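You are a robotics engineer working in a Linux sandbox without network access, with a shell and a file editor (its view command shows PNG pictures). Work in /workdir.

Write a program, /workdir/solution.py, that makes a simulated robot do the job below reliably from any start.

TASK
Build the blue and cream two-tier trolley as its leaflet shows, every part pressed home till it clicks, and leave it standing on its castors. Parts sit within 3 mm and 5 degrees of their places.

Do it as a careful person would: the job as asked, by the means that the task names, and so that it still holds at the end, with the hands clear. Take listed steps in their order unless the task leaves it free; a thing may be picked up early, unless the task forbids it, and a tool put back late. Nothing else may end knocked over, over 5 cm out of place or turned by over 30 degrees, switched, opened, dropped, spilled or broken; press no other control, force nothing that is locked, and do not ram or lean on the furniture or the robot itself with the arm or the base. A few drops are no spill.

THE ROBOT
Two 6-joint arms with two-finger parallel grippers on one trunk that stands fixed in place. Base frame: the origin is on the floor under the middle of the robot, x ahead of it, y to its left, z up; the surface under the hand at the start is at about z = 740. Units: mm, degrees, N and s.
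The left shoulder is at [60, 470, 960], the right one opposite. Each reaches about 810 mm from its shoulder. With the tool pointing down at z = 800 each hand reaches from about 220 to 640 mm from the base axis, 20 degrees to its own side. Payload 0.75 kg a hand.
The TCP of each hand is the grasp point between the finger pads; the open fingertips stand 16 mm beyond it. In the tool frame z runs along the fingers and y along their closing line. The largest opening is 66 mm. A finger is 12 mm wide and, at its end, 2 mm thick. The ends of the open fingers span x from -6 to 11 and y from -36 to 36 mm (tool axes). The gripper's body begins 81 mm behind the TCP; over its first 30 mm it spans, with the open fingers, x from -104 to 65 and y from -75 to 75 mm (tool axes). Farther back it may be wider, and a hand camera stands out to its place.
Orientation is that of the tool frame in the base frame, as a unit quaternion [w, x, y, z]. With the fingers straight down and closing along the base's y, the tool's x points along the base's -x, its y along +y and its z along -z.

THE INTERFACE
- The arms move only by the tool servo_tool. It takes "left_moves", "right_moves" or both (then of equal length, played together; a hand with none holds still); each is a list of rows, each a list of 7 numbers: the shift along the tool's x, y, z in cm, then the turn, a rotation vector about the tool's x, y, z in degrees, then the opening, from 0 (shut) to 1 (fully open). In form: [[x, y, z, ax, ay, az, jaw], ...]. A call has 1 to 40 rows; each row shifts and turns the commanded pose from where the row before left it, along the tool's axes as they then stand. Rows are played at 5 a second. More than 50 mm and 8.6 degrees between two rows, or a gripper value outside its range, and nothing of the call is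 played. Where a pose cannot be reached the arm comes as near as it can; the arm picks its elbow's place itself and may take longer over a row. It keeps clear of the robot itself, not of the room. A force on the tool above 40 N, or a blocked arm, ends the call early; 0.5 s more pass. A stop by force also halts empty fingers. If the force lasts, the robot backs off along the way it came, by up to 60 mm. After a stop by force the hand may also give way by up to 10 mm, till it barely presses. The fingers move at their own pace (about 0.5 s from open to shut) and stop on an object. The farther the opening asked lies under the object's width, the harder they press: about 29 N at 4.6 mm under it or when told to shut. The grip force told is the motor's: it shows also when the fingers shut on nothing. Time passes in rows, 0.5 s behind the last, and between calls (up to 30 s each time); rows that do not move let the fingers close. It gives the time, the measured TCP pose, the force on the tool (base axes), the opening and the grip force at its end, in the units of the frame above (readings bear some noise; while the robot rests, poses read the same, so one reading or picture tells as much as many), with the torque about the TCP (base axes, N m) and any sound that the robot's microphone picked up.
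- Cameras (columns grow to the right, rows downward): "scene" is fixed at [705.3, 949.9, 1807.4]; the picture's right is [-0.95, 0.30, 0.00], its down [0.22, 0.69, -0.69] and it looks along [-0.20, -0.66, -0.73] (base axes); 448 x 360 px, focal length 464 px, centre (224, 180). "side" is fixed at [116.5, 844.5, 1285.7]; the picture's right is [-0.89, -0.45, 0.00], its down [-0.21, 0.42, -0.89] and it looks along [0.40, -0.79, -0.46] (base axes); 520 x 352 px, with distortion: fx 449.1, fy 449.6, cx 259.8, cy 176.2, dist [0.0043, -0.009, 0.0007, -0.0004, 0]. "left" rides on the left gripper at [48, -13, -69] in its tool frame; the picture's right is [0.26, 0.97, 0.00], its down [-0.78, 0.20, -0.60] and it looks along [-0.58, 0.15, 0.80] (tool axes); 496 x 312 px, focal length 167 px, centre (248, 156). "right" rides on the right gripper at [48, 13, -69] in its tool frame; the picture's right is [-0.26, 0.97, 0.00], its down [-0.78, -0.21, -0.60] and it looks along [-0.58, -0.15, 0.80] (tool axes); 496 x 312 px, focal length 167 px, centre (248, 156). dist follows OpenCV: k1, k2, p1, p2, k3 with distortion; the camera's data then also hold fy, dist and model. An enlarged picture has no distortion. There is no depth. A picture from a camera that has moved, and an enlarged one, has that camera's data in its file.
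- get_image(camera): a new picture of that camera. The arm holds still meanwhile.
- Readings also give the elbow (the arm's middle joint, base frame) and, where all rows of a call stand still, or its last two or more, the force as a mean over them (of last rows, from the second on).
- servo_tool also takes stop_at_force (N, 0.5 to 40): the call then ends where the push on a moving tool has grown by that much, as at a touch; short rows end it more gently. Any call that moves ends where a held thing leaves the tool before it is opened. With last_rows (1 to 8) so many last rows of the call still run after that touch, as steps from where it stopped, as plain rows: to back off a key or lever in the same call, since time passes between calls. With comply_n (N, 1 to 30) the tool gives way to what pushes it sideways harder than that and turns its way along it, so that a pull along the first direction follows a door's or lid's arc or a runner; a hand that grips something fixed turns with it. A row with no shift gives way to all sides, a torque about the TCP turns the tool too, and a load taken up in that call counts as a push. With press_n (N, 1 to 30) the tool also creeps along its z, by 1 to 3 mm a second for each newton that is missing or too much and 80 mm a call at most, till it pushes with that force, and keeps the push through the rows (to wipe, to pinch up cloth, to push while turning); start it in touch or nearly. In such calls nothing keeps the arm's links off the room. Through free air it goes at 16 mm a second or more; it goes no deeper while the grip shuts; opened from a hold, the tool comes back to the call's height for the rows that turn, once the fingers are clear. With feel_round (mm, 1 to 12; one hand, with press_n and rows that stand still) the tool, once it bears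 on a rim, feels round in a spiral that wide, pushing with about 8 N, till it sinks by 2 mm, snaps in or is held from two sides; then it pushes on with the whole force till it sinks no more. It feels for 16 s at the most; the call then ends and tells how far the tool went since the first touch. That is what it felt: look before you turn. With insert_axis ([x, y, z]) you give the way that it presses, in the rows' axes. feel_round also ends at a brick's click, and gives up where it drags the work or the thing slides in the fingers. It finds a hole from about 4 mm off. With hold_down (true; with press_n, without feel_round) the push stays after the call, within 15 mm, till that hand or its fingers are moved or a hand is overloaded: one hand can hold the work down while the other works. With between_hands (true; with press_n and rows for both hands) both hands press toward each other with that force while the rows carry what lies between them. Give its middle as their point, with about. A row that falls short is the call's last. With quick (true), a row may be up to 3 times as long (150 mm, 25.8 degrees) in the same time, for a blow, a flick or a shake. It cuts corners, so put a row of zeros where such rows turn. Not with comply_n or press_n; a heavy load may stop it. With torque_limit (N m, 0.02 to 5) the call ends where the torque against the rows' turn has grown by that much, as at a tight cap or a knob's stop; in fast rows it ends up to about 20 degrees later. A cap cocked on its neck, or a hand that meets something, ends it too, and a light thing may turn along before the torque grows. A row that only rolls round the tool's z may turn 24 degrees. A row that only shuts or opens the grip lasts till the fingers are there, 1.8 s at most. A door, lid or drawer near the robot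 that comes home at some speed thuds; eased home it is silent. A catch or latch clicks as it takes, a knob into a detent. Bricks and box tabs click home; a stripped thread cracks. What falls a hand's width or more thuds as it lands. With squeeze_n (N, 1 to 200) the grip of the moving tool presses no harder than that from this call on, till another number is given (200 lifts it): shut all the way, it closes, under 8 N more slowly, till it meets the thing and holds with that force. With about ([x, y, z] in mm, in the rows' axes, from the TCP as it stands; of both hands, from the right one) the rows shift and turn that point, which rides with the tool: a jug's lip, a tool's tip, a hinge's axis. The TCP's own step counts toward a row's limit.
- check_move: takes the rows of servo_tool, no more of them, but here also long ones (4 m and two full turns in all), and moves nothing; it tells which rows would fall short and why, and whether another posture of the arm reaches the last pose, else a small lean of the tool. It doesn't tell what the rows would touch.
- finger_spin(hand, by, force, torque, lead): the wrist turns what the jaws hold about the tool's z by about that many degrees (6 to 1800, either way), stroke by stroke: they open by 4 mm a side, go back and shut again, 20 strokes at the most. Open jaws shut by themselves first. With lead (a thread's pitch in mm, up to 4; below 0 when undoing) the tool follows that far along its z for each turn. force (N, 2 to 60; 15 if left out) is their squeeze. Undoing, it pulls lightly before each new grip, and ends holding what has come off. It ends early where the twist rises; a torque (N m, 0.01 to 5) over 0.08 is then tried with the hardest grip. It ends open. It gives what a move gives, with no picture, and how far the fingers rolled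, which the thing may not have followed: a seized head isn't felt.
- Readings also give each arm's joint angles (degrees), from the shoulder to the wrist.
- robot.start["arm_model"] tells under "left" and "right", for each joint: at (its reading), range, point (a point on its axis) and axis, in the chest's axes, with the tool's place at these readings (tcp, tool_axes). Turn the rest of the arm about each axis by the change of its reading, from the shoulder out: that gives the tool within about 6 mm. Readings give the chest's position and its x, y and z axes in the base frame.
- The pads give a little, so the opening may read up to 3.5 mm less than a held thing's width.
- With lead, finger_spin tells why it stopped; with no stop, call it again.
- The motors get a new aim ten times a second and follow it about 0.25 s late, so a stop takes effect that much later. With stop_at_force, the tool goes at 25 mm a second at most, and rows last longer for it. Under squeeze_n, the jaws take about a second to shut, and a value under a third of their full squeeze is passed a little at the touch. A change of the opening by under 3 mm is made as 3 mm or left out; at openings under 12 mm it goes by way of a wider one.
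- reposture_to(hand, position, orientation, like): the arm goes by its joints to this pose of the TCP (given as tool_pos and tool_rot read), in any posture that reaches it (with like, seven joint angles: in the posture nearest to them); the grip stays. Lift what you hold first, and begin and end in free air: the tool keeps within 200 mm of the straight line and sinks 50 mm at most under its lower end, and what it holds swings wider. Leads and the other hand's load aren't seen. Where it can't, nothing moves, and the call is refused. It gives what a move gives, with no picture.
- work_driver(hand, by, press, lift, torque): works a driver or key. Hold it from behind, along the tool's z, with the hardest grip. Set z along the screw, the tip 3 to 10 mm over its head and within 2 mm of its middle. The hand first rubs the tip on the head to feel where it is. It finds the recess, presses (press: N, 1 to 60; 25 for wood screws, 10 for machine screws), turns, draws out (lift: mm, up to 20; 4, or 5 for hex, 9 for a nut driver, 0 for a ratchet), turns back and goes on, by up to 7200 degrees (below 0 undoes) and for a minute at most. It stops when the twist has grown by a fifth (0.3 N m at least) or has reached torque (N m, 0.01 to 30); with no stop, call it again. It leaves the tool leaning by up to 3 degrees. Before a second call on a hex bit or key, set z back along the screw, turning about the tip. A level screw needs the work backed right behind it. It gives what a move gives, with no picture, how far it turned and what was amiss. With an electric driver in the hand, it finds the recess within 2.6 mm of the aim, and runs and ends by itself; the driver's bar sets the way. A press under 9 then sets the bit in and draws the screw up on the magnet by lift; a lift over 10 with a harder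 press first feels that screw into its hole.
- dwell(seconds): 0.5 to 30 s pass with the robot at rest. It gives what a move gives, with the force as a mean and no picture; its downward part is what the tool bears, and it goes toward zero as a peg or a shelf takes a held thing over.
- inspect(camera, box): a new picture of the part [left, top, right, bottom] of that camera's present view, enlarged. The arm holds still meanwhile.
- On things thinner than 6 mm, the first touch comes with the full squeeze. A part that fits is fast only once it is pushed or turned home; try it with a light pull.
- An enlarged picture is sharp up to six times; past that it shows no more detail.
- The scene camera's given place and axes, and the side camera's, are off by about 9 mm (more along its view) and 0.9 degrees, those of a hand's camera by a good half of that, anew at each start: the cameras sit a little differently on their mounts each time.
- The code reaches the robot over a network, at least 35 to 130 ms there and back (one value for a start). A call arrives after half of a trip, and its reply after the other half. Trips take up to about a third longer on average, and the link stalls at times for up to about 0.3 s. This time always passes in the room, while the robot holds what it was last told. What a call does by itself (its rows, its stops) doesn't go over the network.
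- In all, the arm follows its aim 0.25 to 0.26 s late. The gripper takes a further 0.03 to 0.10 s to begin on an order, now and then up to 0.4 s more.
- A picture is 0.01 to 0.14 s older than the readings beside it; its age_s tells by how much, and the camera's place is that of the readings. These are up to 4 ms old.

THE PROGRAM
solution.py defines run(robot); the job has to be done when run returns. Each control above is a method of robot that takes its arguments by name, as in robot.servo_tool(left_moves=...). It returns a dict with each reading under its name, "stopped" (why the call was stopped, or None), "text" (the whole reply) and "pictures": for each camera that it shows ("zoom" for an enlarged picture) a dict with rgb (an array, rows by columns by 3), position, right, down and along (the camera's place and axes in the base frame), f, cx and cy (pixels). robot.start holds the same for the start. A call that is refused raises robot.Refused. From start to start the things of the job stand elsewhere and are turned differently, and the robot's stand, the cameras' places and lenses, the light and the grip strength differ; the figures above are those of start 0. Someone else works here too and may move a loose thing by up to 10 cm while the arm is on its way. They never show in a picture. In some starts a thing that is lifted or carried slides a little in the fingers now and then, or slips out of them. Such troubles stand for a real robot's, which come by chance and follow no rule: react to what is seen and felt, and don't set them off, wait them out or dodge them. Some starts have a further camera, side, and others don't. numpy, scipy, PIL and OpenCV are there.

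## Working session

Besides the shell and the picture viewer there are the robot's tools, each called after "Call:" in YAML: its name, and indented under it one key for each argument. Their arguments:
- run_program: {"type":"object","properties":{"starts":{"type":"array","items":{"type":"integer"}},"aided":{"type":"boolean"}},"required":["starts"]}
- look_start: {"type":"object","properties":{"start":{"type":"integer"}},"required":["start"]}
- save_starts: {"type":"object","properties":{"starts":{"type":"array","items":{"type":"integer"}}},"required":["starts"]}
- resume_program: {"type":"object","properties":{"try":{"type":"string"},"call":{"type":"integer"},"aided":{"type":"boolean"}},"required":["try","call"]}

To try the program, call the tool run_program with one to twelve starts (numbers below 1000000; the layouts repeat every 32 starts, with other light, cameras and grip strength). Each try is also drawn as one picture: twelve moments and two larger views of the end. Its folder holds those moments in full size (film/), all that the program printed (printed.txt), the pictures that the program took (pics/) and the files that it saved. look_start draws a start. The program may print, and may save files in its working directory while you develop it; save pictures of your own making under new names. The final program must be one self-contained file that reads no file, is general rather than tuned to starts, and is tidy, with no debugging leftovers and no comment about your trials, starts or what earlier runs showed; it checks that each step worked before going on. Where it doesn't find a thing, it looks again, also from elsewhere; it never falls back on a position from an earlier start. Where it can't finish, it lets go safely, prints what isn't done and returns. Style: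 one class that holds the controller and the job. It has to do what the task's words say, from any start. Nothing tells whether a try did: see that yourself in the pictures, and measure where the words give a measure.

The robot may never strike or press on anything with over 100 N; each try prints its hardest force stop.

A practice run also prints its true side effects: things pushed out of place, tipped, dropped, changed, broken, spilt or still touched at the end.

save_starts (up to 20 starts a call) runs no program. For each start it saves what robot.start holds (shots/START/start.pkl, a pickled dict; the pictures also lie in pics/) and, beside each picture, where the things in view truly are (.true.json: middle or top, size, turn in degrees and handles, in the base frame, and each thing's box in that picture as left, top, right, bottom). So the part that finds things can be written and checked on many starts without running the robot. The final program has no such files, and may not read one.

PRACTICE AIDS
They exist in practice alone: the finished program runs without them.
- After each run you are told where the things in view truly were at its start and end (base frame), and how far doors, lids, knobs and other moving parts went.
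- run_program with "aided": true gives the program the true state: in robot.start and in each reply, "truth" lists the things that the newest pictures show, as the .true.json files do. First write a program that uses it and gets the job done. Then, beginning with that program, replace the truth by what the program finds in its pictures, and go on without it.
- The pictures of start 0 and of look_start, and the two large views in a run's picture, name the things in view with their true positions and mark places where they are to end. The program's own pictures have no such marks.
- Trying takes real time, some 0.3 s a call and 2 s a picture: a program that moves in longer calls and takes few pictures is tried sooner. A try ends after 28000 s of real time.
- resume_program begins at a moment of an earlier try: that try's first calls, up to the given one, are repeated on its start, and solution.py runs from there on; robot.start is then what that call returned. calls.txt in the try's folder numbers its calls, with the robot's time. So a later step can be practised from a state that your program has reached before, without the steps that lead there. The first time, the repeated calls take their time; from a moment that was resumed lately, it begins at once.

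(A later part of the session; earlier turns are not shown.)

```bash
cd /workdir; cat src/60_survey.py
```

```text
    # ------------------------------------------------------------ calibration

    def sight_blue_tray(self):
        """The rough pose of the blue tray, which lies upside down."""
        plane = frame(about(2, 90) @ about(0, 180), [0, 0, TABLE + TRAY[2]])
        for y, hand in product((0, 150, -150), HANDS):
            view = self.look(hand, [450, y, TABLE], 380, direction=[-0.5, 0.3 * SIDE[hand], 1])
            found = None
            if view:
                _, _, stats, middles = cv2.connectedComponentsWithStats((blueness(view.rgb) > 0).astype(np.uint8))
                for blob in 1 + np.argsort(-stats[1:, 4])[:2]:
                    found = found or find_pattern(view, plane @ shift([*onto(view, plane, middles[[blob]])[0], 0]))
            self.park(hand)
            if found and len(found.points) > 50:
                return level(found.T, TABLE + TRAY[2])
        raise RuntimeError("the blue tray is not to be seen")

    def pattern_views(self, hand, tray):
        """Sightings of the tray's pattern from many postures."""
        arm, s, sightings = self.arms[hand], SIDE[hand], []
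        for yaw, tilt, roll, distance in CALIBRATION_VIEWS:
            R = pointing(s * yaw, tilt, s * roll)
            eye = tray[:3, 3] + [-30, 50 * s, 0] - distance * R @ unit([-0.15, 0, 1])
            T = frame(R, eye - R @ arm.eye[:3, 3])
            T[2, 3] = max(T[2, 3], TABLE + 130)
            q = self.inverse(hand, shift(unit(arm.shoulder - T[:3, 3]) * np.arange(0, 200, 10)[:, None]) @ T)
            q = q[(q[:, 2] > 38) & (np.abs(q[:, 4]) > 12) & (self.room(hand, q) > 25)]
            if len(q) and self.travel(hand, q[0]):
                found = find_pattern(self.picture(hand), tray)
                if found and len(found.points) > 35 and found.lead > 1.5:
                    sightings.append(found)
        self.park(hand)
        return sightings

    def calibrate(self):
        """Fits joint offsets, shoulder places and camera mounts to views of the blue tray."""
        for _ in range(3):
            tray = self.sight_blue_tray()
            self.solids["blue"] = tray_box(tray)
            self.solids["leaflet"] = box(shift([tray[0, 3] + 200, 0, TABLE]), [200, 2000, 700])
            sightings = {hand: self.pattern_views(hand, tray) for hand in HANDS}
            if min(map(len, sightings.values())) < 7:
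                continue

            def model(x, hand):
                x = x[3:21] if hand == "left" else x[21:]
                return x[:6], shift(self.arms[hand].shoulder) @ twist(x[6:12]), camera_mount(hand) @ twist(x[12:])

            def moved(x):
                return tray @ shift([*x[:2], 0]) @ turn(2, x[2])

            def misses(x):
                result = []
                for hand in HANDS:
                    offsets, base, eye = model(x, hand)
                    by_arm = base @ chain(np.array([f.view.q for f in sightings[hand]]) + offsets)[2]
                    by_sight = moved(x) @ np.array([inv(f.T) @ f.view.T for f in sightings[hand]]) @ inv(eye)
                    miss = inv(by_sight) @ by_arm
                    result.append(np.c_[miss[:, :3, 3], 4 * rotvec(miss[:, :3, :3])])
                return np.concatenate(result)

            prior = np.repeat([0.08, 0.08, 1.0, 0.04, 0.6, 0.08], 3)
            x = fit(lambda x: misses(x).ravel(), np.zeros(39), np.r_[0, 0, 0, prior, prior],
                    (200, 50, 10, 4, 2, 1.5, 1.5))
            if (np.abs(misses(x)).max(1) < 1.5).mean() > 0.8:
                for hand, arm in self.arms.items():
                    arm.offsets, arm.base, arm.eye = model(x, hand)
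                    self.balance(hand, sightings[hand])
                self.note("cal", [len(s) for s in sightings.values()], np.sqrt((misses(x) ** 2).mean(0)), np.abs(misses(x)).max(), moved(x)[:3, 3])
                self.set_tray("blue", moved(x))
                return [found.view for hand in HANDS for found in sightings[hand]]
        raise RuntimeError("the arms could not be calibrated")

    def balance(self, hand, sightings):
        """Takes a camera's colour cast from the blue tray, and brings the sightings' views up to date."""
        arm, colours = self.arms[hand], []
        for found in sightings:
            beside = place(found.T, flat(found.points + PITCH / 2)[np.abs(found.points).max(1) < 60])
            u, v = np.clip(project(found.view, beside).astype(int), 0, IMAGE_SIZE - 1).T
            colours.append(found.view.rgb[v, u])
        colour = np.median(np.vstack(colours), 0)
        gain = (TRAY_BLUE * colour[1] / colour).astype(np.float32)
        arm.gain = arm.gain * gain
        for view in (found.view for found in sightings):
            view.rgb, view.T = view.rgb * gain, self.forward(hand, view.q) @ arm.eye
            view.fingers = [(self.forward(hand, view.q), OPENING)]

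    def set_tray(self, name, T):
        """Notes where a tray is, and with it all that is fitted to it."""
        poses = {name: T}
        if self.stacked:
            poses = {"blue": T @ shift(-Z * STOREY * (name == "cream")), "cream": T @ shift(Z * STOREY * (name == "blue"))}
        self.trays.update(poses)
        for name, T in poses.items():
            self.solids[name] = tray_box(T)
            for (kind, (tray, height, size)), corner in product(FITTED.items(), range(4)):
                self.solids.pop(f"{name} {kind} {corner}", None)
                if tray == name and corner in self.fitted[kind]:
                    self.solids[f"{name} {kind} {corner}"] = box(T @ shift(SOCKETS[corner] + Z * height), size)

    def trolley(self):
        """The names of the solids that make up the trolley so far."""
        return [name for name in self.solids if name.split()[0] in ("blue", "cream")[:1 + self.stacked]]

    def note(self, *what):
        pass

    # ------------------------------------------------------------ the table from above

    def layers(self, views, plane, extent, hide=()):
        """The views laid on a plane at 2 mm a pixel; nan where one doesn't show the plane well."""
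        u, v = np.meshgrid(*(np.arange(-e, e, 2.0) for e in extent))
        points, result = place(plane, np.stack([u, v, 0 * u], -1)), []
        for view in views:
            marked = Record(**{**vars(view), "rgb": np.dstack([view.rgb, self.covered(view, hide)]).astype(np.float32)})
            image, seen = rectify(marked, plane, extent, 0.5)
            sight = view.T[:3, 3] - points
            seen &= (image[..., 3] == 0) & (sight @ plane[:3, 2] > 0.55 * norm(sight))
            result.append(np.where(seen[..., None], image[..., :3], np.float32(np.nan)))
        return np.array(result), points

    def chart(self, views, height, hide=()):
        """The table from above, sharp at a height: the median of the views, and each pixel's place."""
        layers, points = self.layers(views, shift([500, 0, TABLE + height]), (300, 760), hide)
        count = np.isfinite(layers[..., 0]).sum(0)
        median = np.take_along_axis(np.sort(layers, 0), (np.maximum(count, 1) - 1)[None, ..., None] // 2, 0)[0]
        return Record(rgb=np.nan_to_num(median), points=points, count=count)

    def scan(self, again=0):
        """Pictures of the whole table from above; each time again from other places."""
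        views = []
        for hand in HANDS:
            self.open(hand)
            for x, y in ((340, 100), (340, 380), (560, 450), (600, 200)):
                target = np.array([x, y * SIDE[hand], TABLE]) + min(again, 1) * self.random.normal(size=3) * [40, 60, 0]
                views.append(self.look(hand, target, 300, ignore=self.solids))
            self.park(hand)
        return [view for view in views if view]

    def open(self, hand):
        if self.width(hand) < OPENING - 6:
            self.grip(hand, OPENING)

    def find_leaflet(self, views):
        """Puts the leaflet, which stands behind the blue tray, among the solids."""
        chart, tray = self.chart(views, 0, ["blue"]), self.trays["blue"][:3, 3]
        red, green, _ = hues(chart.rgb, 0.5)
        paper = ((np.abs(red) < 0.1) & (np.abs(green) < 0.16) & (chart.count > 0)).astype(np.uint8)
        paper = cv2.morphologyEx(paper, cv2.MORPH_OPEN, np.ones((9, 4))) > 0
        paper &= (chart.points[..., 0] > tray[0]) & (np.abs(chart.points[..., 1] - tray[1]) < 160)
        rows = np.flatnonzero(paper.any(1))
        if len(rows) < 40:
            return
        x, y, _ = chart.points[rows, paper.argmax(1)[rows]].T
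        a, b = fit(lambda p: x - np.median(x) - p[0] - p[1] * (y - tray[1]) / 100, [0, 0], [0, 0], (30, 10, 5, 3, 3))
        foot = frame(about(2, -np.degrees(np.arctan(b / 100))), [np.median(x) + a - 2, tray[1], TABLE])
        along = np.arange(-350, 350, 2.0)
        u, v = ((place(foot, np.c_[0 * along + 10, along, 0 * along]) - chart.points[0, 0])[:, :2] / 2).astype(int).T
        wood = np.convolve(red[np.clip(v, 0, len(red) - 1), np.clip(u, 0, red.shape[1] - 1)] > 0.13, np.ones(7), "same") > 6
        low, high = along[wood & (along < -100)].max(initial=-350), along[wood & (along > 100)].min(initial=350)
        foot = foot @ shift(Y * (low + high) / 2)

        def blur(lean):
            face = foot @ turn(1, lean - 90) @ shift(X * 90)
            light = self.layers(views, face, (70, 140))[0].sum(-1)
            light = light[np.isfinite(light).mean((1, 2)) > 0.1]
            light /= np.nanmedian(light, (1, 2), keepdims=True)
            return np.nanmean(np.abs(light[:, None] - light))

        lean = min(range(4, 36, 2), key=blur) - 2
        self.solids["leaflet"] = box(foot @ turn(1, lean) @ shift([100, 0, 150]), [200, high - low, 380])
        self.note("leaflet", foot[:3, 3], heading(foot[:3, 0]), high - low, lean)

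    def find_blocks(self, views):
        """Puts the wooden blocks among the solids; each shows a row of four holes."""
        for name, (pitch, size) in BLOCKS.items():
            chart = self.chart(views, size[2], ["rest", "rail 55", "rail -55"])
            red, _, light = hues(chart.rgb, 1.2)
            dark = 1 - light / cv2.morphologyEx(light, cv2.MORPH_CLOSE, np.ones((11, 11)))
            dark *= cv2.erode((red > 0.12).astype(np.uint8), np.ones((9, 9)))
            dark = np.minimum(dark, 0.3)

            def holes(yaw):
                spots = sum(bar(4, 4, yaw, 60, (k * pitch / 2, 0)) for k in (-1.5, -0.5, 0.5, 1.5))
                ground = bar(size[0] / 2 - 4, size[1] / 2 - 4, yaw, 60)
                return spots / spots.sum() - 2 * ground / ground.sum()

            score, yaw = best_turns(dark, holes, range(0, 180, 3))
            at = np.unravel_index(score.argmax(), score.shape)
            self.note(name, score[at], chart.points[at], yaw[at])
            if score[at] > 0.06:
                self.solids[name] = box(frame(about(2, yaw[at]), chart.points[at] - Z * size[2] / 2), size)

    def find_tubes(self, views):
        """Poses of the tubes that lie level on their rest or on the table, the clearest first."""
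        def kernel(yaw):
            core = bar(TUBE_LENGTH / 2, 5, yaw, 54)
            rim = bar(TUBE_LENGTH / 2 + 12, 15, yaw, 54) - bar(TUBE_LENGTH / 2 + 2, 8, yaw, 54)
            return core / core.sum() - 1.5 * rim / rim.sum()

        charts = [self.chart(views, height, self.trolley() + ["cream", "leaflet"]) for height in TUBE_HEIGHTS]
        creams = [np.float32((creamness(chart.rgb) + 1) / 2 * (chart.count > 0)) for chart in charts]
        score, yaw = map(np.array, zip(*(best_turns(cream, kernel, range(-90, 90, 2)) for cream in creams)))
        points, tubes = np.array([chart.points for chart in charts]), []
        if "rest" in self.solids:
            score[np.equal(box_distance(self.solids["rest"], points) < 20, [[[False]], [[True]]])] *= 0.8
        while score.max() > 0.45 and len(tubes) + len(self.fitted["tube"]) < 4:
            at = np.unravel_index(score.argmax(), score.shape)
            T = frame(about(2, yaw[at]) @ about(1, 90), points[at])
            self.note("tube", score[at], points[at], yaw[at])
            score[box_distance(box(T, [60, 30, 310]), points) < 0] = 0
            tubes.append(T @ shift(-MIDDLE["tube"]))
        return tubes

    def find_stray_tubes(self, views):
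        """Poses that tubes may have, however they lie: rows of points that look thin and cream from all sides."""
        points = np.float32(np.mgrid[250:740:3.5, -620:560:3.5, TABLE + 2:TABLE + 100:4].reshape(3, -1).T)
        votes, seen = np.zeros((2, len(points)))
        for view in views:
            light = hues(view.rgb)[2]
            thin = (creamness(view.rgb, 0.13) > 0) & (light > 1.1 * cv2.morphologyEx(light, cv2.MORPH_OPEN, np.ones((17, 17))))
            thin = cv2.morphologyEx(np.uint8(thin), cv2.MORPH_OPEN, np.ones((3, 3))) > 0
            clear = ~self.covered(view, [name for name in self.trolley() if name != "blue"] + ["cream", "leaflet"])
            clear &= thin | ~self.covered(view, ["blue"])
            u, v = np.clip(project(view, points) + 1, 0, IMAGE_SIZE + 1).astype(int).T
            votes += np.pad(thin & clear, 1)[v, u]
            seen += np.pad(clear, 1)[v, u]
        worth = np.where(votes > 1, 2.5 * votes - 1.5 * seen, 0)
        points, worth, tubes = points[worth > 0], worth[worth > 0], []
        while len(tubes) < 3 and (T := find_rod(points, worth, self.random)) is not None:
            self.note("stray", place(T, MIDDLE["tube"]), heading(T[:3, 2]), slope(T))
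            apart = box_distance(part_box("tube", T), points) > 20
            points, worth, tubes = points[apart], worth[apart], tubes + [T]
        return tubes

    def list_tubes(self, tubes):
        """Lists those of the tubes that aren't known yet, and puts the rest that bears them among the solids."""
        for T in tubes:
            if all(box_distance(self.solids[name], place(T, MIDDLE["tube"])) > 15 for name in self.loose("tube")):
                self.register("tube", place(T, MIDDLE["tube"]), T)
        borne = np.array([T for T in tubes if T[2, 3] == TABLE + TUBE_HEIGHTS[0]])
        if len(borne) < 2:
            return
        middles, known = place(borne, MIDDLE["tube"]), self.solids.get("rest")
        if known is None or (np.abs(place(inv(known.T), middles))[:, :2].min(0) > [25, known.half[1]]).any():
            rest = frame(about(2, heading(borne[0, :3, 2])), [*middles.mean(0)[:2], TABLE])
            width = 184 + TUBE_PITCH * (4 - len(borne))
            self.solids["rest"] = box(rest, [150, width, 8])
            for x in (55, -55):
                self.solids[f"rail {x}"] = box(rest @ shift(X * x), [21, width, 48])

    def find_cream_tray(self, views):
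        """Looks for the cream tray on the table. True if it was found."""
        chart = self.chart(views, 10, ["blue", "leaflet"])
        cream = cv2.blur(creamness(chart.rgb) * (chart.count > 0), (70, 70))
        for _ in range(3):
            point = chart.points[np.unravel_index(cream.argmax(), cream.shape)]
            if self.locate_tray("cream", shift([*point[:2], TABLE]), self.nearer(point)):
                return True
            cream[norm(chart.points - point) < 150] = -1
        return False

    def refind_cream_tray(self):
        seen = self.locate_tray("cream", self.trays["cream"], self.nearer(self.trays["cream"][:3, 3]))
        self.expect(seen or self.find_cream_tray(self.scan(1)), "the cream tray is not to be seen")

    def find_blue_things(self, views):
        """Lists the small blue things on the table that aren't known yet, with a guess at their kind."""
        chart = self.chart(views, 10, self.trolley() + self.measured() + ["cream", "leaflet"])
        known = [part.point for part in self.parts.values() if part.T is None]
        blue = cv2.morphologyEx((blueness(chart.rgb) > 0).astype(np.uint8), cv2.MORPH_OPEN, np.ones((3, 3)))
        count, labels = cv2.connectedComponents(blue)
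        for blob in (labels == label for label in range(1, count)):
            area, light = 4 * blob.sum(), np.median(chart.rgb[blob][:, 1])
            point = chart.points[blob].mean(0)
            if 100 < area < 5000 and all(norm(point - other) > 20 for other in known):
                self.register("castor" if area > 6.5 * light and len(self.fitted["castor"]) < 4 else "cap", point)
                self.note("thing", point, area, light)

    def find_table(self, views):
        """Finds the table's front and left edges, and keeps places well within them."""
        chart = self.chart(views, 0)
        wood = cv2.morphologyEx((hues(chart.rgb, 1)[0] > 0.13).astype(np.uint8), cv2.MORPH_OPEN, np.ones((7, 7)))
        x, y = chart.points[0, :, 0], chart.points[:, 0, 1]
        front = np.median(x[wood[np.abs(y) < 300].argmax(1)])
        left = np.median(y[::-1][wood[::-1, (x > front + 10) & (x < front + 200)].argmax(0)])
        self.spots = flat(grid(np.arange(front + 35, 620, 10), np.arange(-400, left - 40, 10)).T, TABLE)
        self.note("table", front, left)

    def register(self, kind, point, T=None):
        """Puts a loose part on the list and among the solids."""
        name = next(name for name in (f"part {i}" for i in range(999)) if name not in self.parts)
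        self.parts[name] = Record(kind=kind, point=point, T=T)
        size = [44, 44, 104] if kind == "castor" else [24, 24, 40]
        self.solids[name] = box(shift([*point[:2], TABLE]), size) if T is None else part_box(kind, T)
        return name

    def forget(self, name):
        del self.parts[name], self.solids[name]

    def loose(self, kind):
        return [name for name, part in self.parts.items() if part.kind == kind]

    def measured(self):
        """The names of the castors and caps on the table whose pose is known."""
        return [name for name, part in self.parts.items() if part.kind != "tube" and part.T is not None]

    def survey(self):
        """Calibrates the arms and finds everything on the table."""
        views = self.calibrate() + self.scan()
        self.find_trolley()
        self.find_leaflet(views)
        self.expect(self.find_cream_tray(views) or self.find_cream_tray(self.scan(1)), "the cream tray is not to be seen")
        self.list_tubes(self.find_tubes(views))
        self.find_blocks(views)
        self.find_blue_things(views)
        self.find_table(views)
        self.site = self.choose_site()

    def take_stock(self):
        """Looks where the trolley and the loose parts now are."""
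        self.find_trolley()
        self.park(*HANDS)
        if not self.stacked:
            self.refind_cream_tray()
            self.park(*HANDS)
        views = self.scan(1)
        self.find_blue_things(views)
        self.list_tubes(self.find_tubes(views))

    def nearer(self, point):
        """The hand whose shoulder is nearer to a point."""
        return min(HANDS, key=lambda hand: norm(point - self.arms[hand].shoulder))

    def locate_tray(self, name, guess, hand):
        """Measures a tray that lies level at about the guess. True if its pattern was seen so."""
        floor, seen = shift(Z * FLOOR * (guess[2, 2] > 0)), []
        while len(seen) < 3 and (view := self.look(hand, guess[:3, 3], 230, ignore=[name], avoid=seen)):
            seen.append(view)
            found = find_pattern(view, guess @ floor)
            if found and len(found.points) > 35 and found.lead > 1:
                self.note("tray", name, len(found.points), found.T[:3, 3], found.T[:3, 2], heading(found.T[:3, 0]))
                if np.abs(place(found.T @ inv(floor), SOCKETS)[:, 2] - guess[2, 3]).max() < 8:
                    self.set_tray(name, level(found.T, guess[2, 3]))
                    return True
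        return False

    def find_trolley(self):
        """Measures the trolley's top tray. If need be it looks around, and tries a bare tray either way up."""
        name = "cream" if self.stacked else "blue"
        guesses = [self.trays[name]]
        if len(self.fitted["castor"]) == 4 and not self.fitted["tube"]:
            guesses = [level(T, TABLE + (CASTOR_HEIGHT if T[2, 2] > 0 else TRAY[2])) for T in guesses[0] @ turn(0, np.array([0, 180]))]
        for aside, guess in product(([0, 0, 0], [0, -90, 0], [0, 90, 0], [-90, 0, 0]), guesses):
            hand = self.nearer(guess[:3, 3] + aside)
            self.park(OTHER[hand])
            if self.locate_tray(name, shift(aside) @ guess, hand):
                return
        raise RuntimeError("the trolley is not to be seen standing")

    # ------------------------------------------------------------ parts from close by

    def read(self, view, kind, hide=()):
        """Adds to a view what shows a part of that kind on the table."""
        view.evidence = creamness(view.rgb, 0.145) if kind == "tube" else partness(view.rgb)
        view.covered = self.covered(view, self.trolley() + list(hide))
        view.edges = edge_points(view.evidence, view.covered)
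        return view

    def measure(self, name, hand):
        """Looks closely at a castor or cap. Its new name on the list, or None if nothing is there."""
        point = self.parts[name].point
        for _ in range(3):
            views = self.look_round(3, hand, point, 160, 120, ignore=[name])
            self.forget(name)
            views = [self.read(view, "castor", self.measured()) for view in views]
            matches = [match_part(views, kind, point) for kind in RESTS if views and len(self.fitted[kind]) < 4]
            if not any(matches):
                return None
            best = max(filter(None, matches), key=lambda found: (found.sure, found.area))
            self.note("examine", best.kind, best.sure, best.merit, best.point, best.T[:3, 2], best.T[:3, 1])
            name, point = self.register(best.kind, best.point, best.T if best.sure else None), best.point
            if best.sure:
                self.find_blue_things(views)
                return name
        self.forget(name)
        return None

    def examine(self, name, hand):
        """Measures a castor or cap and its neighbours, by that hand if it is near enough. Returns as measure does."""
        if norm(self.parts[name].point - self.arms[hand].shoulder) > 680:
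            hand = self.nearer(self.parts[name].point)
        self.park(OTHER[hand])
        name = self.measure(name, hand)
        for other, part in list(self.parts.items()) if name else ():
            if part.T is None and norm(part.point - self.parts[name].point) < 70:
                self.measure(other, hand)
        return name

    def find(self, kind, hand):
        """The name of a castor or cap, as near to that hand as there is one, freshly measured."""
        def trouble(name):
            point = self.parts[name].point
            return norm(point - self.arms[hand].shoulder) + 1000 * sum(norm(point - other) < 15 for other in self.awkward)

        for again in range(4):
            for _ in range(12):
                names = [name for name, part in self.parts.items() if part.kind == kind or again and part.T is None]
                if not names:
                    break
                name = self.examine(min(names, key=trouble), hand)
                if name and self.parts[name].kind == kind:
                    return name
            for name in self.measured() if again else ():
                self.forget(name)
            self.find_blue_things(self.scan(again))
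        raise RuntimeError(f"no further {kind} is to be found")

    def measure_tube(self, name):
        """Looks at a tube from above and from both sides. Its new name on the list, or None if it isn't there."""
        part, hand = self.parts[name], self.nearer(self.parts[name].point)
        self.park(OTHER[hand])
        self.open(hand)
        views = [self.look(hand, part.point, 250, direction=Z + aside * part.T[:3, 1], ignore=self.solids) for aside in (0.7, 0, -0.7)]
        views = [self.read(view, "tube", ["cream"]) for view in views if view]
        self.forget(name)
        if not views:
            return None
        fits = [fit_outline(views, part.T @ shift(Y * aside), "tube", [0.3, 10, 10, 10, 0.1, 1], (5, 3, 2, 1.5))
                for aside in (0, -6, 6)]
        T = max(fits + [part.T], key=lambda T: agreement(views, T, "tube"))
        if agreement(views, T, "tube") < 0.65:
            strays = [T for T in self.find_stray_tubes(views) if norm(place(T, MIDDLE["tube"]) - part.point) < 70]
            T = max(strays + [T], key=lambda T: agreement(views, T, "tube") - 0.1 * any(T is stray for stray in strays))
        self.note("tube fit", agreement(views, T, "tube"), support(views, T, "tube"), place(T, MIDDLE["tube"]), place(T, MIDDLE["tube"]) - part.point, slope(T))
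        return self.register("tube", place(T, MIDDLE["tube"]), T) if agreement(views, T, "tube") > 0.4 else None

    def find_tube(self):
        """The name of the loose tube that lies nearest to the trolley's site, freshly measured."""
        views = []
        for again in range(5):
            for name in sorted(self.loose("tube"), key=lambda name: norm(self.parts[name].point - self.site[:3, 3])):
                if name := self.measure_tube(name):
                    return name
            views += self.scan(again)
            self.list_tubes(self.find_tubes(views) + self.find_stray_tubes(views))
        raise RuntimeError("no further tube is to be found")
```

```bash
cd /workdir; sed -n 1,400p src/70_handle.py
```

```text
    # ------------------------------------------------------------ taking and leaving

    def holds(self, hand):
        """Whether the fingers stand as far apart as their hold should keep them."""
        hold = self.arms[hand].hold
        return hold is not None and HOLDS[hold][1] < self.width(hand) < HOLDS[hold][2]

    def laden(self, hand):
        """Whether the shut fingers have anything at all between them."""
        return self.arms[hand].hold is not None and self.width(hand) > HOLDS["wall"][1]

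    def carry(self, hand, posture):
        self.expect(self.travel(hand, posture) and self.laden(hand), f"the {hand} hand lost its load or met something")

    def set_out(self, way, hold):
        """Opens the fingers for a hold and goes to the beginning of a planned way."""
        self.expect(way, f"a {hold} can't be reached")
        self.grip(way.hand, HOLDS[hold][0])
        self.expect(self.travel(way.hand, way.q[0]), "the arm met something")

    def close_in(self, goals, hold):
        """Takes one or both hands to their goals and shuts them."""
        for hand, T in goals.items():
            self.expect(self.settle(hand, T, PAD, 0.6), "the fingers met something")
        self.grip(list(goals), 0)
        for hand in goals:
            self.arms[hand].hold = hold
        self.note("took", hold, [self.width(hand) for hand in goals])
        self.expect(all(map(self.holds, goals)), f"the fingers missed the {hold}")

    def let_go(self, hands, back=45):
        """Opens the fingers of a hand, or of both, a little and draws them back."""
        hands = [hands] if hands in HANDS else hands
        if self.arms[hands[0]].hold:
            self.grip(hands, min(max(HOLDS[self.arms[hands[0]].hold][0], self.width(hands[0]) + 12), OPENING))
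        for arm in map(self.arms.get, hands):
            arm.hold, arm.inside, arm.escape, arm.load = None, None, None, NO_LOAD
        self.glide({hand: self.pose(hand) @ shift(-Z * back) for hand in hands})

    def plan_grasp(self, hand, name, hold, then=None, margin=0):
        """The best way to take a part; then may list ways, in poses of the part, of which one is to follow."""
        poses, cost, inside = grasps(hold, self.parts[name].T)
        inside = np.broadcast_to(inside, poses.shape)
        if then is not None:
            cost = cost + self.effort(hand, then @ inv(inside)[:, None, None]).min(1)
            cost += np.maximum(30 + 50 * inside[:, 2, 2], 0)
        way = self.plan(hand, approach(poses), cost, margin, opening=HOLDS[hold][0], ignore=[name, "arm"])
        if way:
            way.hold, way.inside = hold, inside[way.index]
        return way

    def best_grasp(self, name, holds, taker, **then):
        """The best way for either hand, rather the taker, to take a part by one of the holds; or None."""
        for margin in (0, -3, -7):
            ways = [way for hand in HANDS for hold in holds if (way := self.plan_grasp(hand, name, hold, then.get(hand), margin))]
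            self.note("grasps", self.parts[name].point, taker, [(way.hand, way.hold, int(way.cost)) for way in ways])
            if ways:
                return min(ways, key=lambda way: way.cost + 30 * (way.hold == "stem") + 150 * (way.hand != taker))
        return None

    def keep_grip(self, hand, goal, inside):
        """Notes how a part lies in the fingers, which were meant to be at the goal and have centred it."""
        miss = inv(self.pose(hand)) @ goal
        self.arms[hand].inside = frame(about(1, rotvec(miss[:3, :3])[1]), miss[:3, 3] * [1, 0, 1]) @ inside

    def keep_load(self, hand):
        """Makes what a hand holds count in its need for room."""
        arm = self.arms[hand]
        self.expect(self.holds(hand), f"the load slipped out of the {hand} hand")
        spheres = np.array(LOADS.get(arm.hold, LOADS.get(KINDS.get(arm.hold))))
        arm.load = np.c_[place(arm.inside, spheres[:, :3]), spheres[:, 3]]

    def take(self, name, way):
        """Picks up a part by a planned way, if a last look shows it where it was."""
        hand, part = way.hand, self.parts[name]
        self.park(OTHER[hand])
        self.set_out(way, way.hold)
        view = self.read(self.picture(hand, part.point, 90), part.kind)
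        self.note("last look", part.kind, agreement([view], part.T, part.kind), support([view], part.T, part.kind), way.cost, way.q[-1])
        self.expect(agreement([view], part.T, part.kind) > 0.3, f"the {part.kind} has moved")
        self.close_in({hand: way.poses[-1]}, way.hold)
        self.keep_grip(hand, way.poses[-1], way.inside)
        self.forget(name)
        self.lift(hand)

    def lift(self, hand):
        """Raises a part from the table: straight up or, where something overhangs it, back along the tool."""
        def tightness(T):
            return np.clip(4 - self.room(hand, self.inverse(hand, between(tool, T, 6)), ignore=["table", "arm"]), 0, 30).sum()

        tool = self.pose(hand)
        self.keep_load(hand)
        ends = [shift(Z * up) @ tool @ shift(-Z * back) for up, back in ((55, 0), (25, 40), (3, 60))]
        self.note("lift", [int(tightness(T)) for T in ends])
        self.glide({hand: min(ends, key=tightness)})
        self.keep_load(hand)

    def watch(self, hand):
        """Has the other hand measure how a part has come to lie in the fingers. False if it isn't to be made out."""
        arm, tool = self.arms[hand], self.pose(hand)
        T, kind = tool @ arm.inside, KINDS[arm.hold]
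        side = tool[:3, 1] * np.sign(tool[:3, 1] @ (self.arms[OTHER[hand]].shoulder - T[:3, 3]))
        direction = unit((side + (0.4 if kind == "tube" else 1.5) * tool[:3, 2]) * [1, 1, 0]) + 0.6 * Z
        if kind == "tube" and (view := self.look(OTHER[hand], tool[:3, 3], 220, direction=direction, ignore=self.trays)):
            view.covered = self.covered(view)
            slide, moved = slipped(view, T, tool @ shift(PAD / 2))
            self.note("slide", slide, rotvec((inv(tool) @ moved @ inv(arm.inside))[:3, :3]))
            view.tube, view.was, view.kind, view.tool = moved, T, kind, tool  # note
            T = moved if abs(slide) > 15 or norm(moved[:3, 2] - T[:3, 2]) > 0.12 else T
        views = self.look_round(2, OTHER[hand], place(T, Z * 8), 180, 80, direction=direction, ignore=self.trays)
        self.park(OTHER[hand])
        if views:
            for view in views:
                view.covered = self.covered(view)
            slides = (0, -18, 18) if kind == "tube" else (0,)
            T, score = max((track(views, T, kind, frame(T[:3, :3].T @ tool[:3, :3])) for T in T @ shift(np.outer(slides, Z))),
                           key=lambda found: found[1] - norm(found[0][:3, 3] - T[:3, 3]) / 600)
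            self.note("watch", kind, len(views), score, (inv(tool) @ T)[:3, 3] - arm.inside[:3, 3], rotvec((inv(tool) @ T @ inv(arm.inside))[:3, :3]))
            for view in views: view.tube, view.was, view.kind = T, tool @ arm.inside, kind  # note
            if score < 0.28:
                return False
            arm.inside = inv(tool) @ T
            self.keep_load(hand)
        return True

    def receive(self, hand, hold, grips, extra):
        """Shuts a hand on the part that the other holds out. True if it has the part as planned."""
        def part():
            return self.pose(OTHER[hand]) @ self.arms[OTHER[hand]].inside

        self.grip(hand, HOLDS[hold][0])
        way = self.plan(hand, approach(part() @ grips, (90, 0)), extra, ignore=["arm"])
        self.expect(way and self.travel(hand, way.q[0]), "the hands can't meet")
        grip = grips[way.index]
        self.settle(hand, part() @ grip @ shift(-Z * 30), PAD, 1.5)
        self.settle(hand, part() @ grip, PAD, 0.6)
        self.note("taker", way.cost, way.q[-1], place(inv(self.pose(hand)) @ part() @ grip, PAD) - PAD)
        if norm(place(self.pose(hand), PAD) - place(part() @ grip, PAD)) > 3:
            return False
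        self.grip(hand, 0)
        self.arms[hand].hold = hold
        self.note("handed", self.width(hand), place(inv(self.pose(hand)) @ part() @ grip, PAD) - PAD, rotvec((inv(self.pose(hand)) @ part() @ grip)[:3, :3]))
        if self.holds(hand):
            self.keep_grip(hand, part() @ grip, inv(grip))
        return self.holds(hand)

    def hand_over(self, giver, hold, grips, extra, turns):
        """Passes a part to the other hand.

        The grips are tool poses in the part's axes, each with an extra cost; turns are ways to hold the part out.
        """
        taker = OTHER[giver]
        x, y, index = grid((330, 380, 430), (-80, 0, 80), range(len(turns)))
        meetings = frame(turns[index.astype(int)], np.c_[x, y, 0 * x + TABLE + 170])
        cost = (self.effort(taker, approach(meetings[:, None] @ grips, (90, 0))) + extra).min(1) + np.abs(y) / 20
        self.park(taker)
        way = self.plan(giver, meetings[:, None] @ inv(self.arms[giver].inside), cost, margin=15, ignore=["arm"])
        self.expect(way, "the hands can't meet")
        self.note("meet", meetings[way.index][:3, 3], meetings[way.index][:3, 2], way.cost, way.q[-1])
        self.carry(giver, way.q[0])
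        for _ in range(3):
            if self.receive(taker, hold, grips, extra):
                self.let_go(giver, 80)
                return self.keep_load(taker)
            self.let_go(taker, 80)
            self.expect(self.watch(giver), "a part isn't where it was in the fingers")
        raise RuntimeError("a part could not be handed over")

    def clearance(self, points, ignore=()):
        """How far points on the table are from the nearest solid."""
        return np.min([box_distance(solid, points + Z * up) for name, solid in self.solids.items()
                       for up in (3, 20, 50) if name not in ignore], 0)

    def free_places(self, hand, taker, kind, away):
        """Frames on the table where one hand may lay a part for the taker to get, and their costs."""
        half, pitch, along = LYING[kind]
        spots = self.spots[norm(self.spots - self.arms[hand].shoulder) < 720]
        if away:
            spots = spots[~self.crowding(spots, 75)]
        worth = (np.minimum(self.clearance(spots), 70) - norm(spots - self.pose(hand)[:3, 3]) / 30
                 - np.maximum(norm(spots - self.arms[taker].shoulder) - 540, 0) / 3
                 - np.maximum(norm(spots - self.arms[hand].shoulder) - 560, 0) / 5
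                 - sum(np.maximum(50 - norm(spots - point), 0) for point in self.relays))
        spot, yaw = grid(np.argsort(-worth)[:120:3], range(0, 360, 20)).astype(int)
        places = frame(about(2, yaw), spots[spot])
        line = place(places, np.outer(np.linspace(-half, half, 7), X))
        off_table = cKDTree(self.spots).query(line)[0].max(1) > 40
        cost = 3 * np.maximum(30 - self.clearance(line).min(1), 0) + 300 * off_table - worth[spot]
        again = places[:, None] @ fingers(pitch, np.array([0, 180]), [along, 0, 6])
        q = self.inverse(taker, again.reshape(-1, 4, 4), self.home(taker))
        free = self.room(taker, q, 26, NO_LOAD, ["arm", "table"]) > 6
        return places, cost + np.minimum(np.where(free, strain(q), np.inf).reshape(-1, 2).min(1), 100)

    def lay_down(self, hand, taker, away=False):
        """Lays a held part on a free place where the taker can get it well; if asked, away from the trolley's site."""
        arm, kind = self.arms[hand], KINDS[self.arms[hand].hold]
        places, cost = self.free_places(hand, taker, kind, away)
        moves, extra = lowering(arm.hold, arm.inside)
        ways = (places[:, None, None] @ moves @ inv(arm.inside)).reshape(-1, *moves.shape[1:])
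        way = self.plan(hand, ways, (cost[:, None] + extra).ravel(), opening=HOLDS[arm.hold][0], load=NO_LOAD)
        self.expect(way, "there is no free place on the table")
        spot = places[way.index // len(extra)] @ shift(Z * TUBE_HEIGHTS[1]) @ turn(1, 90)
        self.note("lay", spot[:3, 3], heading(spot[:3, 2]), way.cost, way.q[-1])
        self.carry(hand, way.q[0])
        self.settle(hand, way.poses[1], tolerance=1.5)
        self.follow({hand: np.concatenate([between(a, b, 3) for a, b in zip(way.poses[1:], way.poses[2:])])})
        self.let_go(hand)
        self.relays.append(spot[:3, 3])
        self.register(kind, spot[:3, 3], spot @ shift(-MIDDLE[kind]) if kind == "tube" else None)

    def shifting_holds(self, part):
        if part.kind == "cap":
            return ["cap", "lump"]
        holds = ["wheel"] * int(abs(part.T[2, 1]) < 0.6 and len(self.relays) % 4 < 3) + ["stem"] * int(slope(part.T) < 40)
        return holds + ["disc"] * int(abs(part.T[2, 1]) >= 0.6) or ["wheel"]

    def shift_part(self, name, taker, away=False):
        """Moves a castor or cap to where the taker can get it well, or else a neighbour that hems it in.

        If asked, the taker's own hand lays it away from the trolley's site. Returns the hand that moved something, if any.
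        """
        point = self.parts[name].point
        near = sorted((norm(self.parts[other].point - point), other) for other in self.measured())
        for apart, name in (pair for pair in near if pair[0] < 90):
            taker = self.nearer(point) if apart else taker
            if way := self.best_grasp(name, self.shifting_holds(self.parts[name]), taker):
                break
        else:
            self.awkward.append(point)
            return None
        self.take(name, way)
        hand = way.hand
        if hand != taker and way.hold == "stem" and len(self.relays) > 1:
            self.pass_castor(hand)
            hand = taker
        self.lay_down(hand, taker, away and hand == taker)
        return hand

    # ------------------------------------------------------------ pressing parts home

    def push(self, goals, point, forces):
        """Presses ever harder down on a point of one tool or both, which are to end at the goals.

        True if something clicked.
        """
        snaps, loads, aims = self.snaps, {}, {}
        for hand, T in goals.items():
            q = self.joints(hand)
            self.swing(hand, q)
            loads[hand], aims[hand] = torques(q + self.arms[hand].offsets, point, -Z), place(T, point)
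        for force in forces:
            commands = {}
            for hand, T in goals.items():
                q = self.inverse(hand, frame(T[:3, :3], aims[hand]) @ shift(-point))
                commands[hand] = [command_for(q, np.clip(loads[hand] / 0.08, -1, 1), force * loads[hand])]
            if np.isnan(list(commands.values())).any() or any(self.arms[hand].command is None for hand in goals):
                break
            self.play(commands)
            misses = np.array([place(self.pose(hand), point) - place(T, point) for hand, T in goals.items()])
            aims = {hand: aims[hand] - 0.6 * miss * [1, 1, 0] for hand, miss in zip(goals, misses)}
            self.note("push", force, [0, 0], *misses, [self.reading[hand + "_ft_force"] for hand in goals])
            if self.snaps > snaps or misses[:, 2].min() < -5 or norm(misses[:, :2]).max() > 10:
                break
        for hand in goals:
            self.swing(hand, self.joints(hand))
        return self.snaps > snaps

    def press(self, points):
        """Presses down on a point of the trolley for each hand, with shut fingers."""
        goals = {}
        self.park(*HANDS)
        for hand, point in points.items():
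            yaw, tilt, roll = grid(range(0, 360, 20), range(0, 41, 10), (0, 90, 180, 270))
            poses = frame(pointing(yaw, tilt, roll), point) @ shift(-PAD)
            way = self.plan(hand, shift(np.outer([60, 10], Z)) @ poses[:, None], tilt / 3 + 10 * (roll % 180 == 0), 3,
                            opening=0, ignore=self.trolley())
            self.expect(way, "a place to press can't be reached")
            self.note("press", tilt[way.index], roll[way.index], way.cost, way.q[-1])
            self.grip(hand, 0)
            self.expect(self.travel(hand, way.q[0]) and self.settle(hand, way.poses[1], PAD, 1), "the hand met something")
            goals[hand] = poses[way.index]
        self.glide(goals, 3)
        self.push({hand: shift(-2 * Z) @ T for hand, T in goals.items()}, PAD, PUSHES["tray" if len(goals) > 1 else "cap"])
        self.glide({hand: shift(Z * 60) @ self.pose(hand) for hand in goals})

    def recheck(self, name, hand):
        """Has a hand measure a tray again, and parks it."""
        self.expect(self.locate_tray(name, self.trays[name], hand), f"the {name} tray is not to be seen")
        self.park(hand)

    def socket(self, kind, corner):
        """The mouth of the socket for a part."""
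        return place(self.trays[FITTED[kind][0]], SOCKETS[corner] + Z * TRAY[2] * (kind != "castor"))

    def hook_ways(self, hand, kind, corner, yaws):
        """Poses of a part on its way into a socket, from above it to home, for each yaw and way to lean.

        It leans along the arm, which is stiff that way and gives way sideways.
        """
        along, up, lean, _ = np.r_[[HOOKS[kind][0] + [0, 30, 0, 0]], HOOKS[kind], [[0, -SEAT[kind], 0, 0]]].T
        mouth, ways = self.socket(kind, corner), []
        toward = unit((self.arms[hand].shoulder - mouth) * [1, 1, 0])
        for ahead in (toward,) if kind == "castor" else (toward, -toward):
            path = frame(rot(np.outer(lean, np.cross(Z, ahead))), mouth + np.outer(along, ahead) + np.outer(up, Z))
            ways.append(path @ turn(2, yaws)[:, None])
        return np.concatenate(ways)

    def plan_insertion(self, hand, kind, ways, inside, cost=0):
        return self.plan(hand, ways[:, [0, 1, 8, 11, -1]] @ inv(inside), cost, margin=0 if kind == "tube" else -2,
                         opening=HOLDS["hood" if kind == "castor" else kind][0], load=NO_LOAD)

    def insert(self, hand, kind, corner, yaws=YAWS):
        """Hooks the leaning part's low edge into a socket that faces up, rights the part and presses it home."""
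        arm, tray = self.arms[hand], FITTED[kind][0]
        for attempt in range(6):
            self.park(OTHER[hand])
            ways = self.hook_ways(hand, kind, corner, yaws)
            cost = 22 * (np.arange(len(ways)) >= len(yaws)) + 8 * attempt * self.random.random(len(ways))
            way = self.plan_insertion(hand, kind, ways, arm.inside, cost)
            self.expect(way, f"a {kind}'s socket can't be reached")
            self.note("insert", kind, corner, way.index, way.cost, way.q[-1])
            self.carry(hand, way.q[0])
            self.expect(self.locate_tray(tray, self.trays[tray], OTHER[hand]), f"the {tray} tray is not to be seen")
            planned = arm.inside
            self.expect(self.watch(hand), f"the {kind} isn't where it was in the fingers")
            if norm(place(planned @ inv(arm.inside), -80 * Z) + 80 * Z) > 20:
                continue
            mouth, path = self.socket(kind, corner), self.hook_ways(hand, kind, corner, yaws)[way.index]
            poses, tip, snaps = path @ inv(arm.inside), arm.inside[:3, 3], self.snaps
            self.expect(self.settle(hand, poses[1], tip, 0.7) and self.holds(hand), f"the {kind} slipped or met something")
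            self.follow({hand: poses[2:-1]}, np.outer(HOOKS[kind][1:, 3], -Z), tip)
            gone = place(self.pose(hand), tip) - mouth
            self.note("hooked", gone, self.width(hand))
            along = shift(gone * [1, 1, 0])
            if self.snaps > snaps or gone[2] < -4.5 and self.push({hand: along @ poses[-1]}, tip, PUSHES[kind]):
                self.fitted[kind].add(corner)
                self.relays.clear()
                self.set_tray(tray, along @ self.trays[tray])
                return self.let_go(hand)
            self.swing(hand, self.joints(hand))
            self.glide({hand: shift(Z * (mouth[2] + 35 - place(self.pose(hand), tip)[2])) @ self.pose(hand)}, 5)
        raise RuntimeError(f"a {kind} didn't click")

    # ------------------------------------------------------------ the castors

    def fetch_castor(self, hand):
        """Picks up a castor by its stem, with the wheel hanging down."""
        for _ in range(6):
            name = self.find("castor", hand)
            T = self.parts[name].T
            way = 20 < slope(T) < 42 and T[2, 0] < -0.7 and self.plan_grasp(hand, name, "stem")
            if way and way.cost < 70 + 30 * len(self.relays):
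                return self.take(name, way)
            self.shift_part(name, hand)
        raise RuntimeError("no castor could be taken by its stem")

    def pass_castor(self, giver, extra=0):
        """One hand holds a castor out by its stem, and the other takes it across the hood."""
        yaw, tilt = grid(-SIDE[giver] * np.arange(30, 151, 15), (45, 59))
        self.hand_over(giver, "hood", HOOD_GRIPS, extra + 60 * (1 + HOOD_GRIPS[:, 2, 2]), about(2, yaw) @ about(1, tilt))

    def make_way(self, hand, ways):
        """Measures, and if need be moves, the loose parts that keep the fingers from a castor's ways into its socket."""
        for _ in range(4):
            near = [name for name in self.loose("castor") + self.loose("cap")
                    if box_distance(self.solids[name], ways[0, -1, :3, 3]) < 50]
            if not near or any(self.plan_insertion(hand, "castor", ways, inv(grip)) for grip in HOOD_GRIPS[:2]):
                return
            name = max(near, key=lambda name: (self.parts[name].T is None, self.parts[name].kind == "castor"))
            known, name = self.parts[name].T is not None, self.examine(name, hand)
            if known and name:
                self.shift_part(name, hand, True)

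    def fit_castor(self, corner):
        """Presses a castor into the upturned blue tray; the near ones trail toward the robot."""
        if corner in self.fitted["castor"]:
            return
        hand = self.nearer(self.socket("castor", corner))
        trails = YAWS if SOCKETS[corner, 1] > 0 else np.array([heading(-self.trays["blue"][:3, 1])])
        ways = self.hook_ways(hand, "castor", corner, trails)
        self.make_way(hand, ways)
        self.fetch_castor(OTHER[hand])
        self.pass_castor(OTHER[hand], self.effort(hand, ways[:, [0, -1]] @ HOOD_GRIPS[:, None, None]).min(1))
        self.insert(hand, "castor", corner, trails)

    # ------------------------------------------------------------ turning the tray over

    def choose_site(self):
        """Where the trolley is to stand: within reach of both hands and clear of the other things."""
        x, y = grid(range(400, 561, 5), range(-160, 101, 5))
        sites = frame(about(2, 90), np.c_[x, y, 0 * x + TABLE + CASTOR_HEIGHT])
        outline = place(sites, flat(grid(np.linspace(-149, 149, 21), np.linspace(-88, 88, 11)).T, 5 - CASTOR_HEIGHT))
        gaps = {name: box_distance(solid, outline).min(1) for name, solid in self.solids.items()
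                if name not in self.trolley() + self.loose("castor") + self.loose("cap")}
        elbow_room = np.min([gap for name, gap in gaps.items() if name not in BLOCKS], 0)
        reach = np.max([norm(place(sites, SOCKETS[corner]) - self.arms[hand].shoulder)
                        for hand, corner in zip(HANDS, (1, 3))], 0)
        cost = (x / 4 + np.maximum(reach - 600, 0) ** 2 / 60 + 10 * np.maximum(27 - np.min(list(gaps.values()), 0), 0)
                + np.maximum(80 - elbow_room, 0) ** 2 / 60)
```

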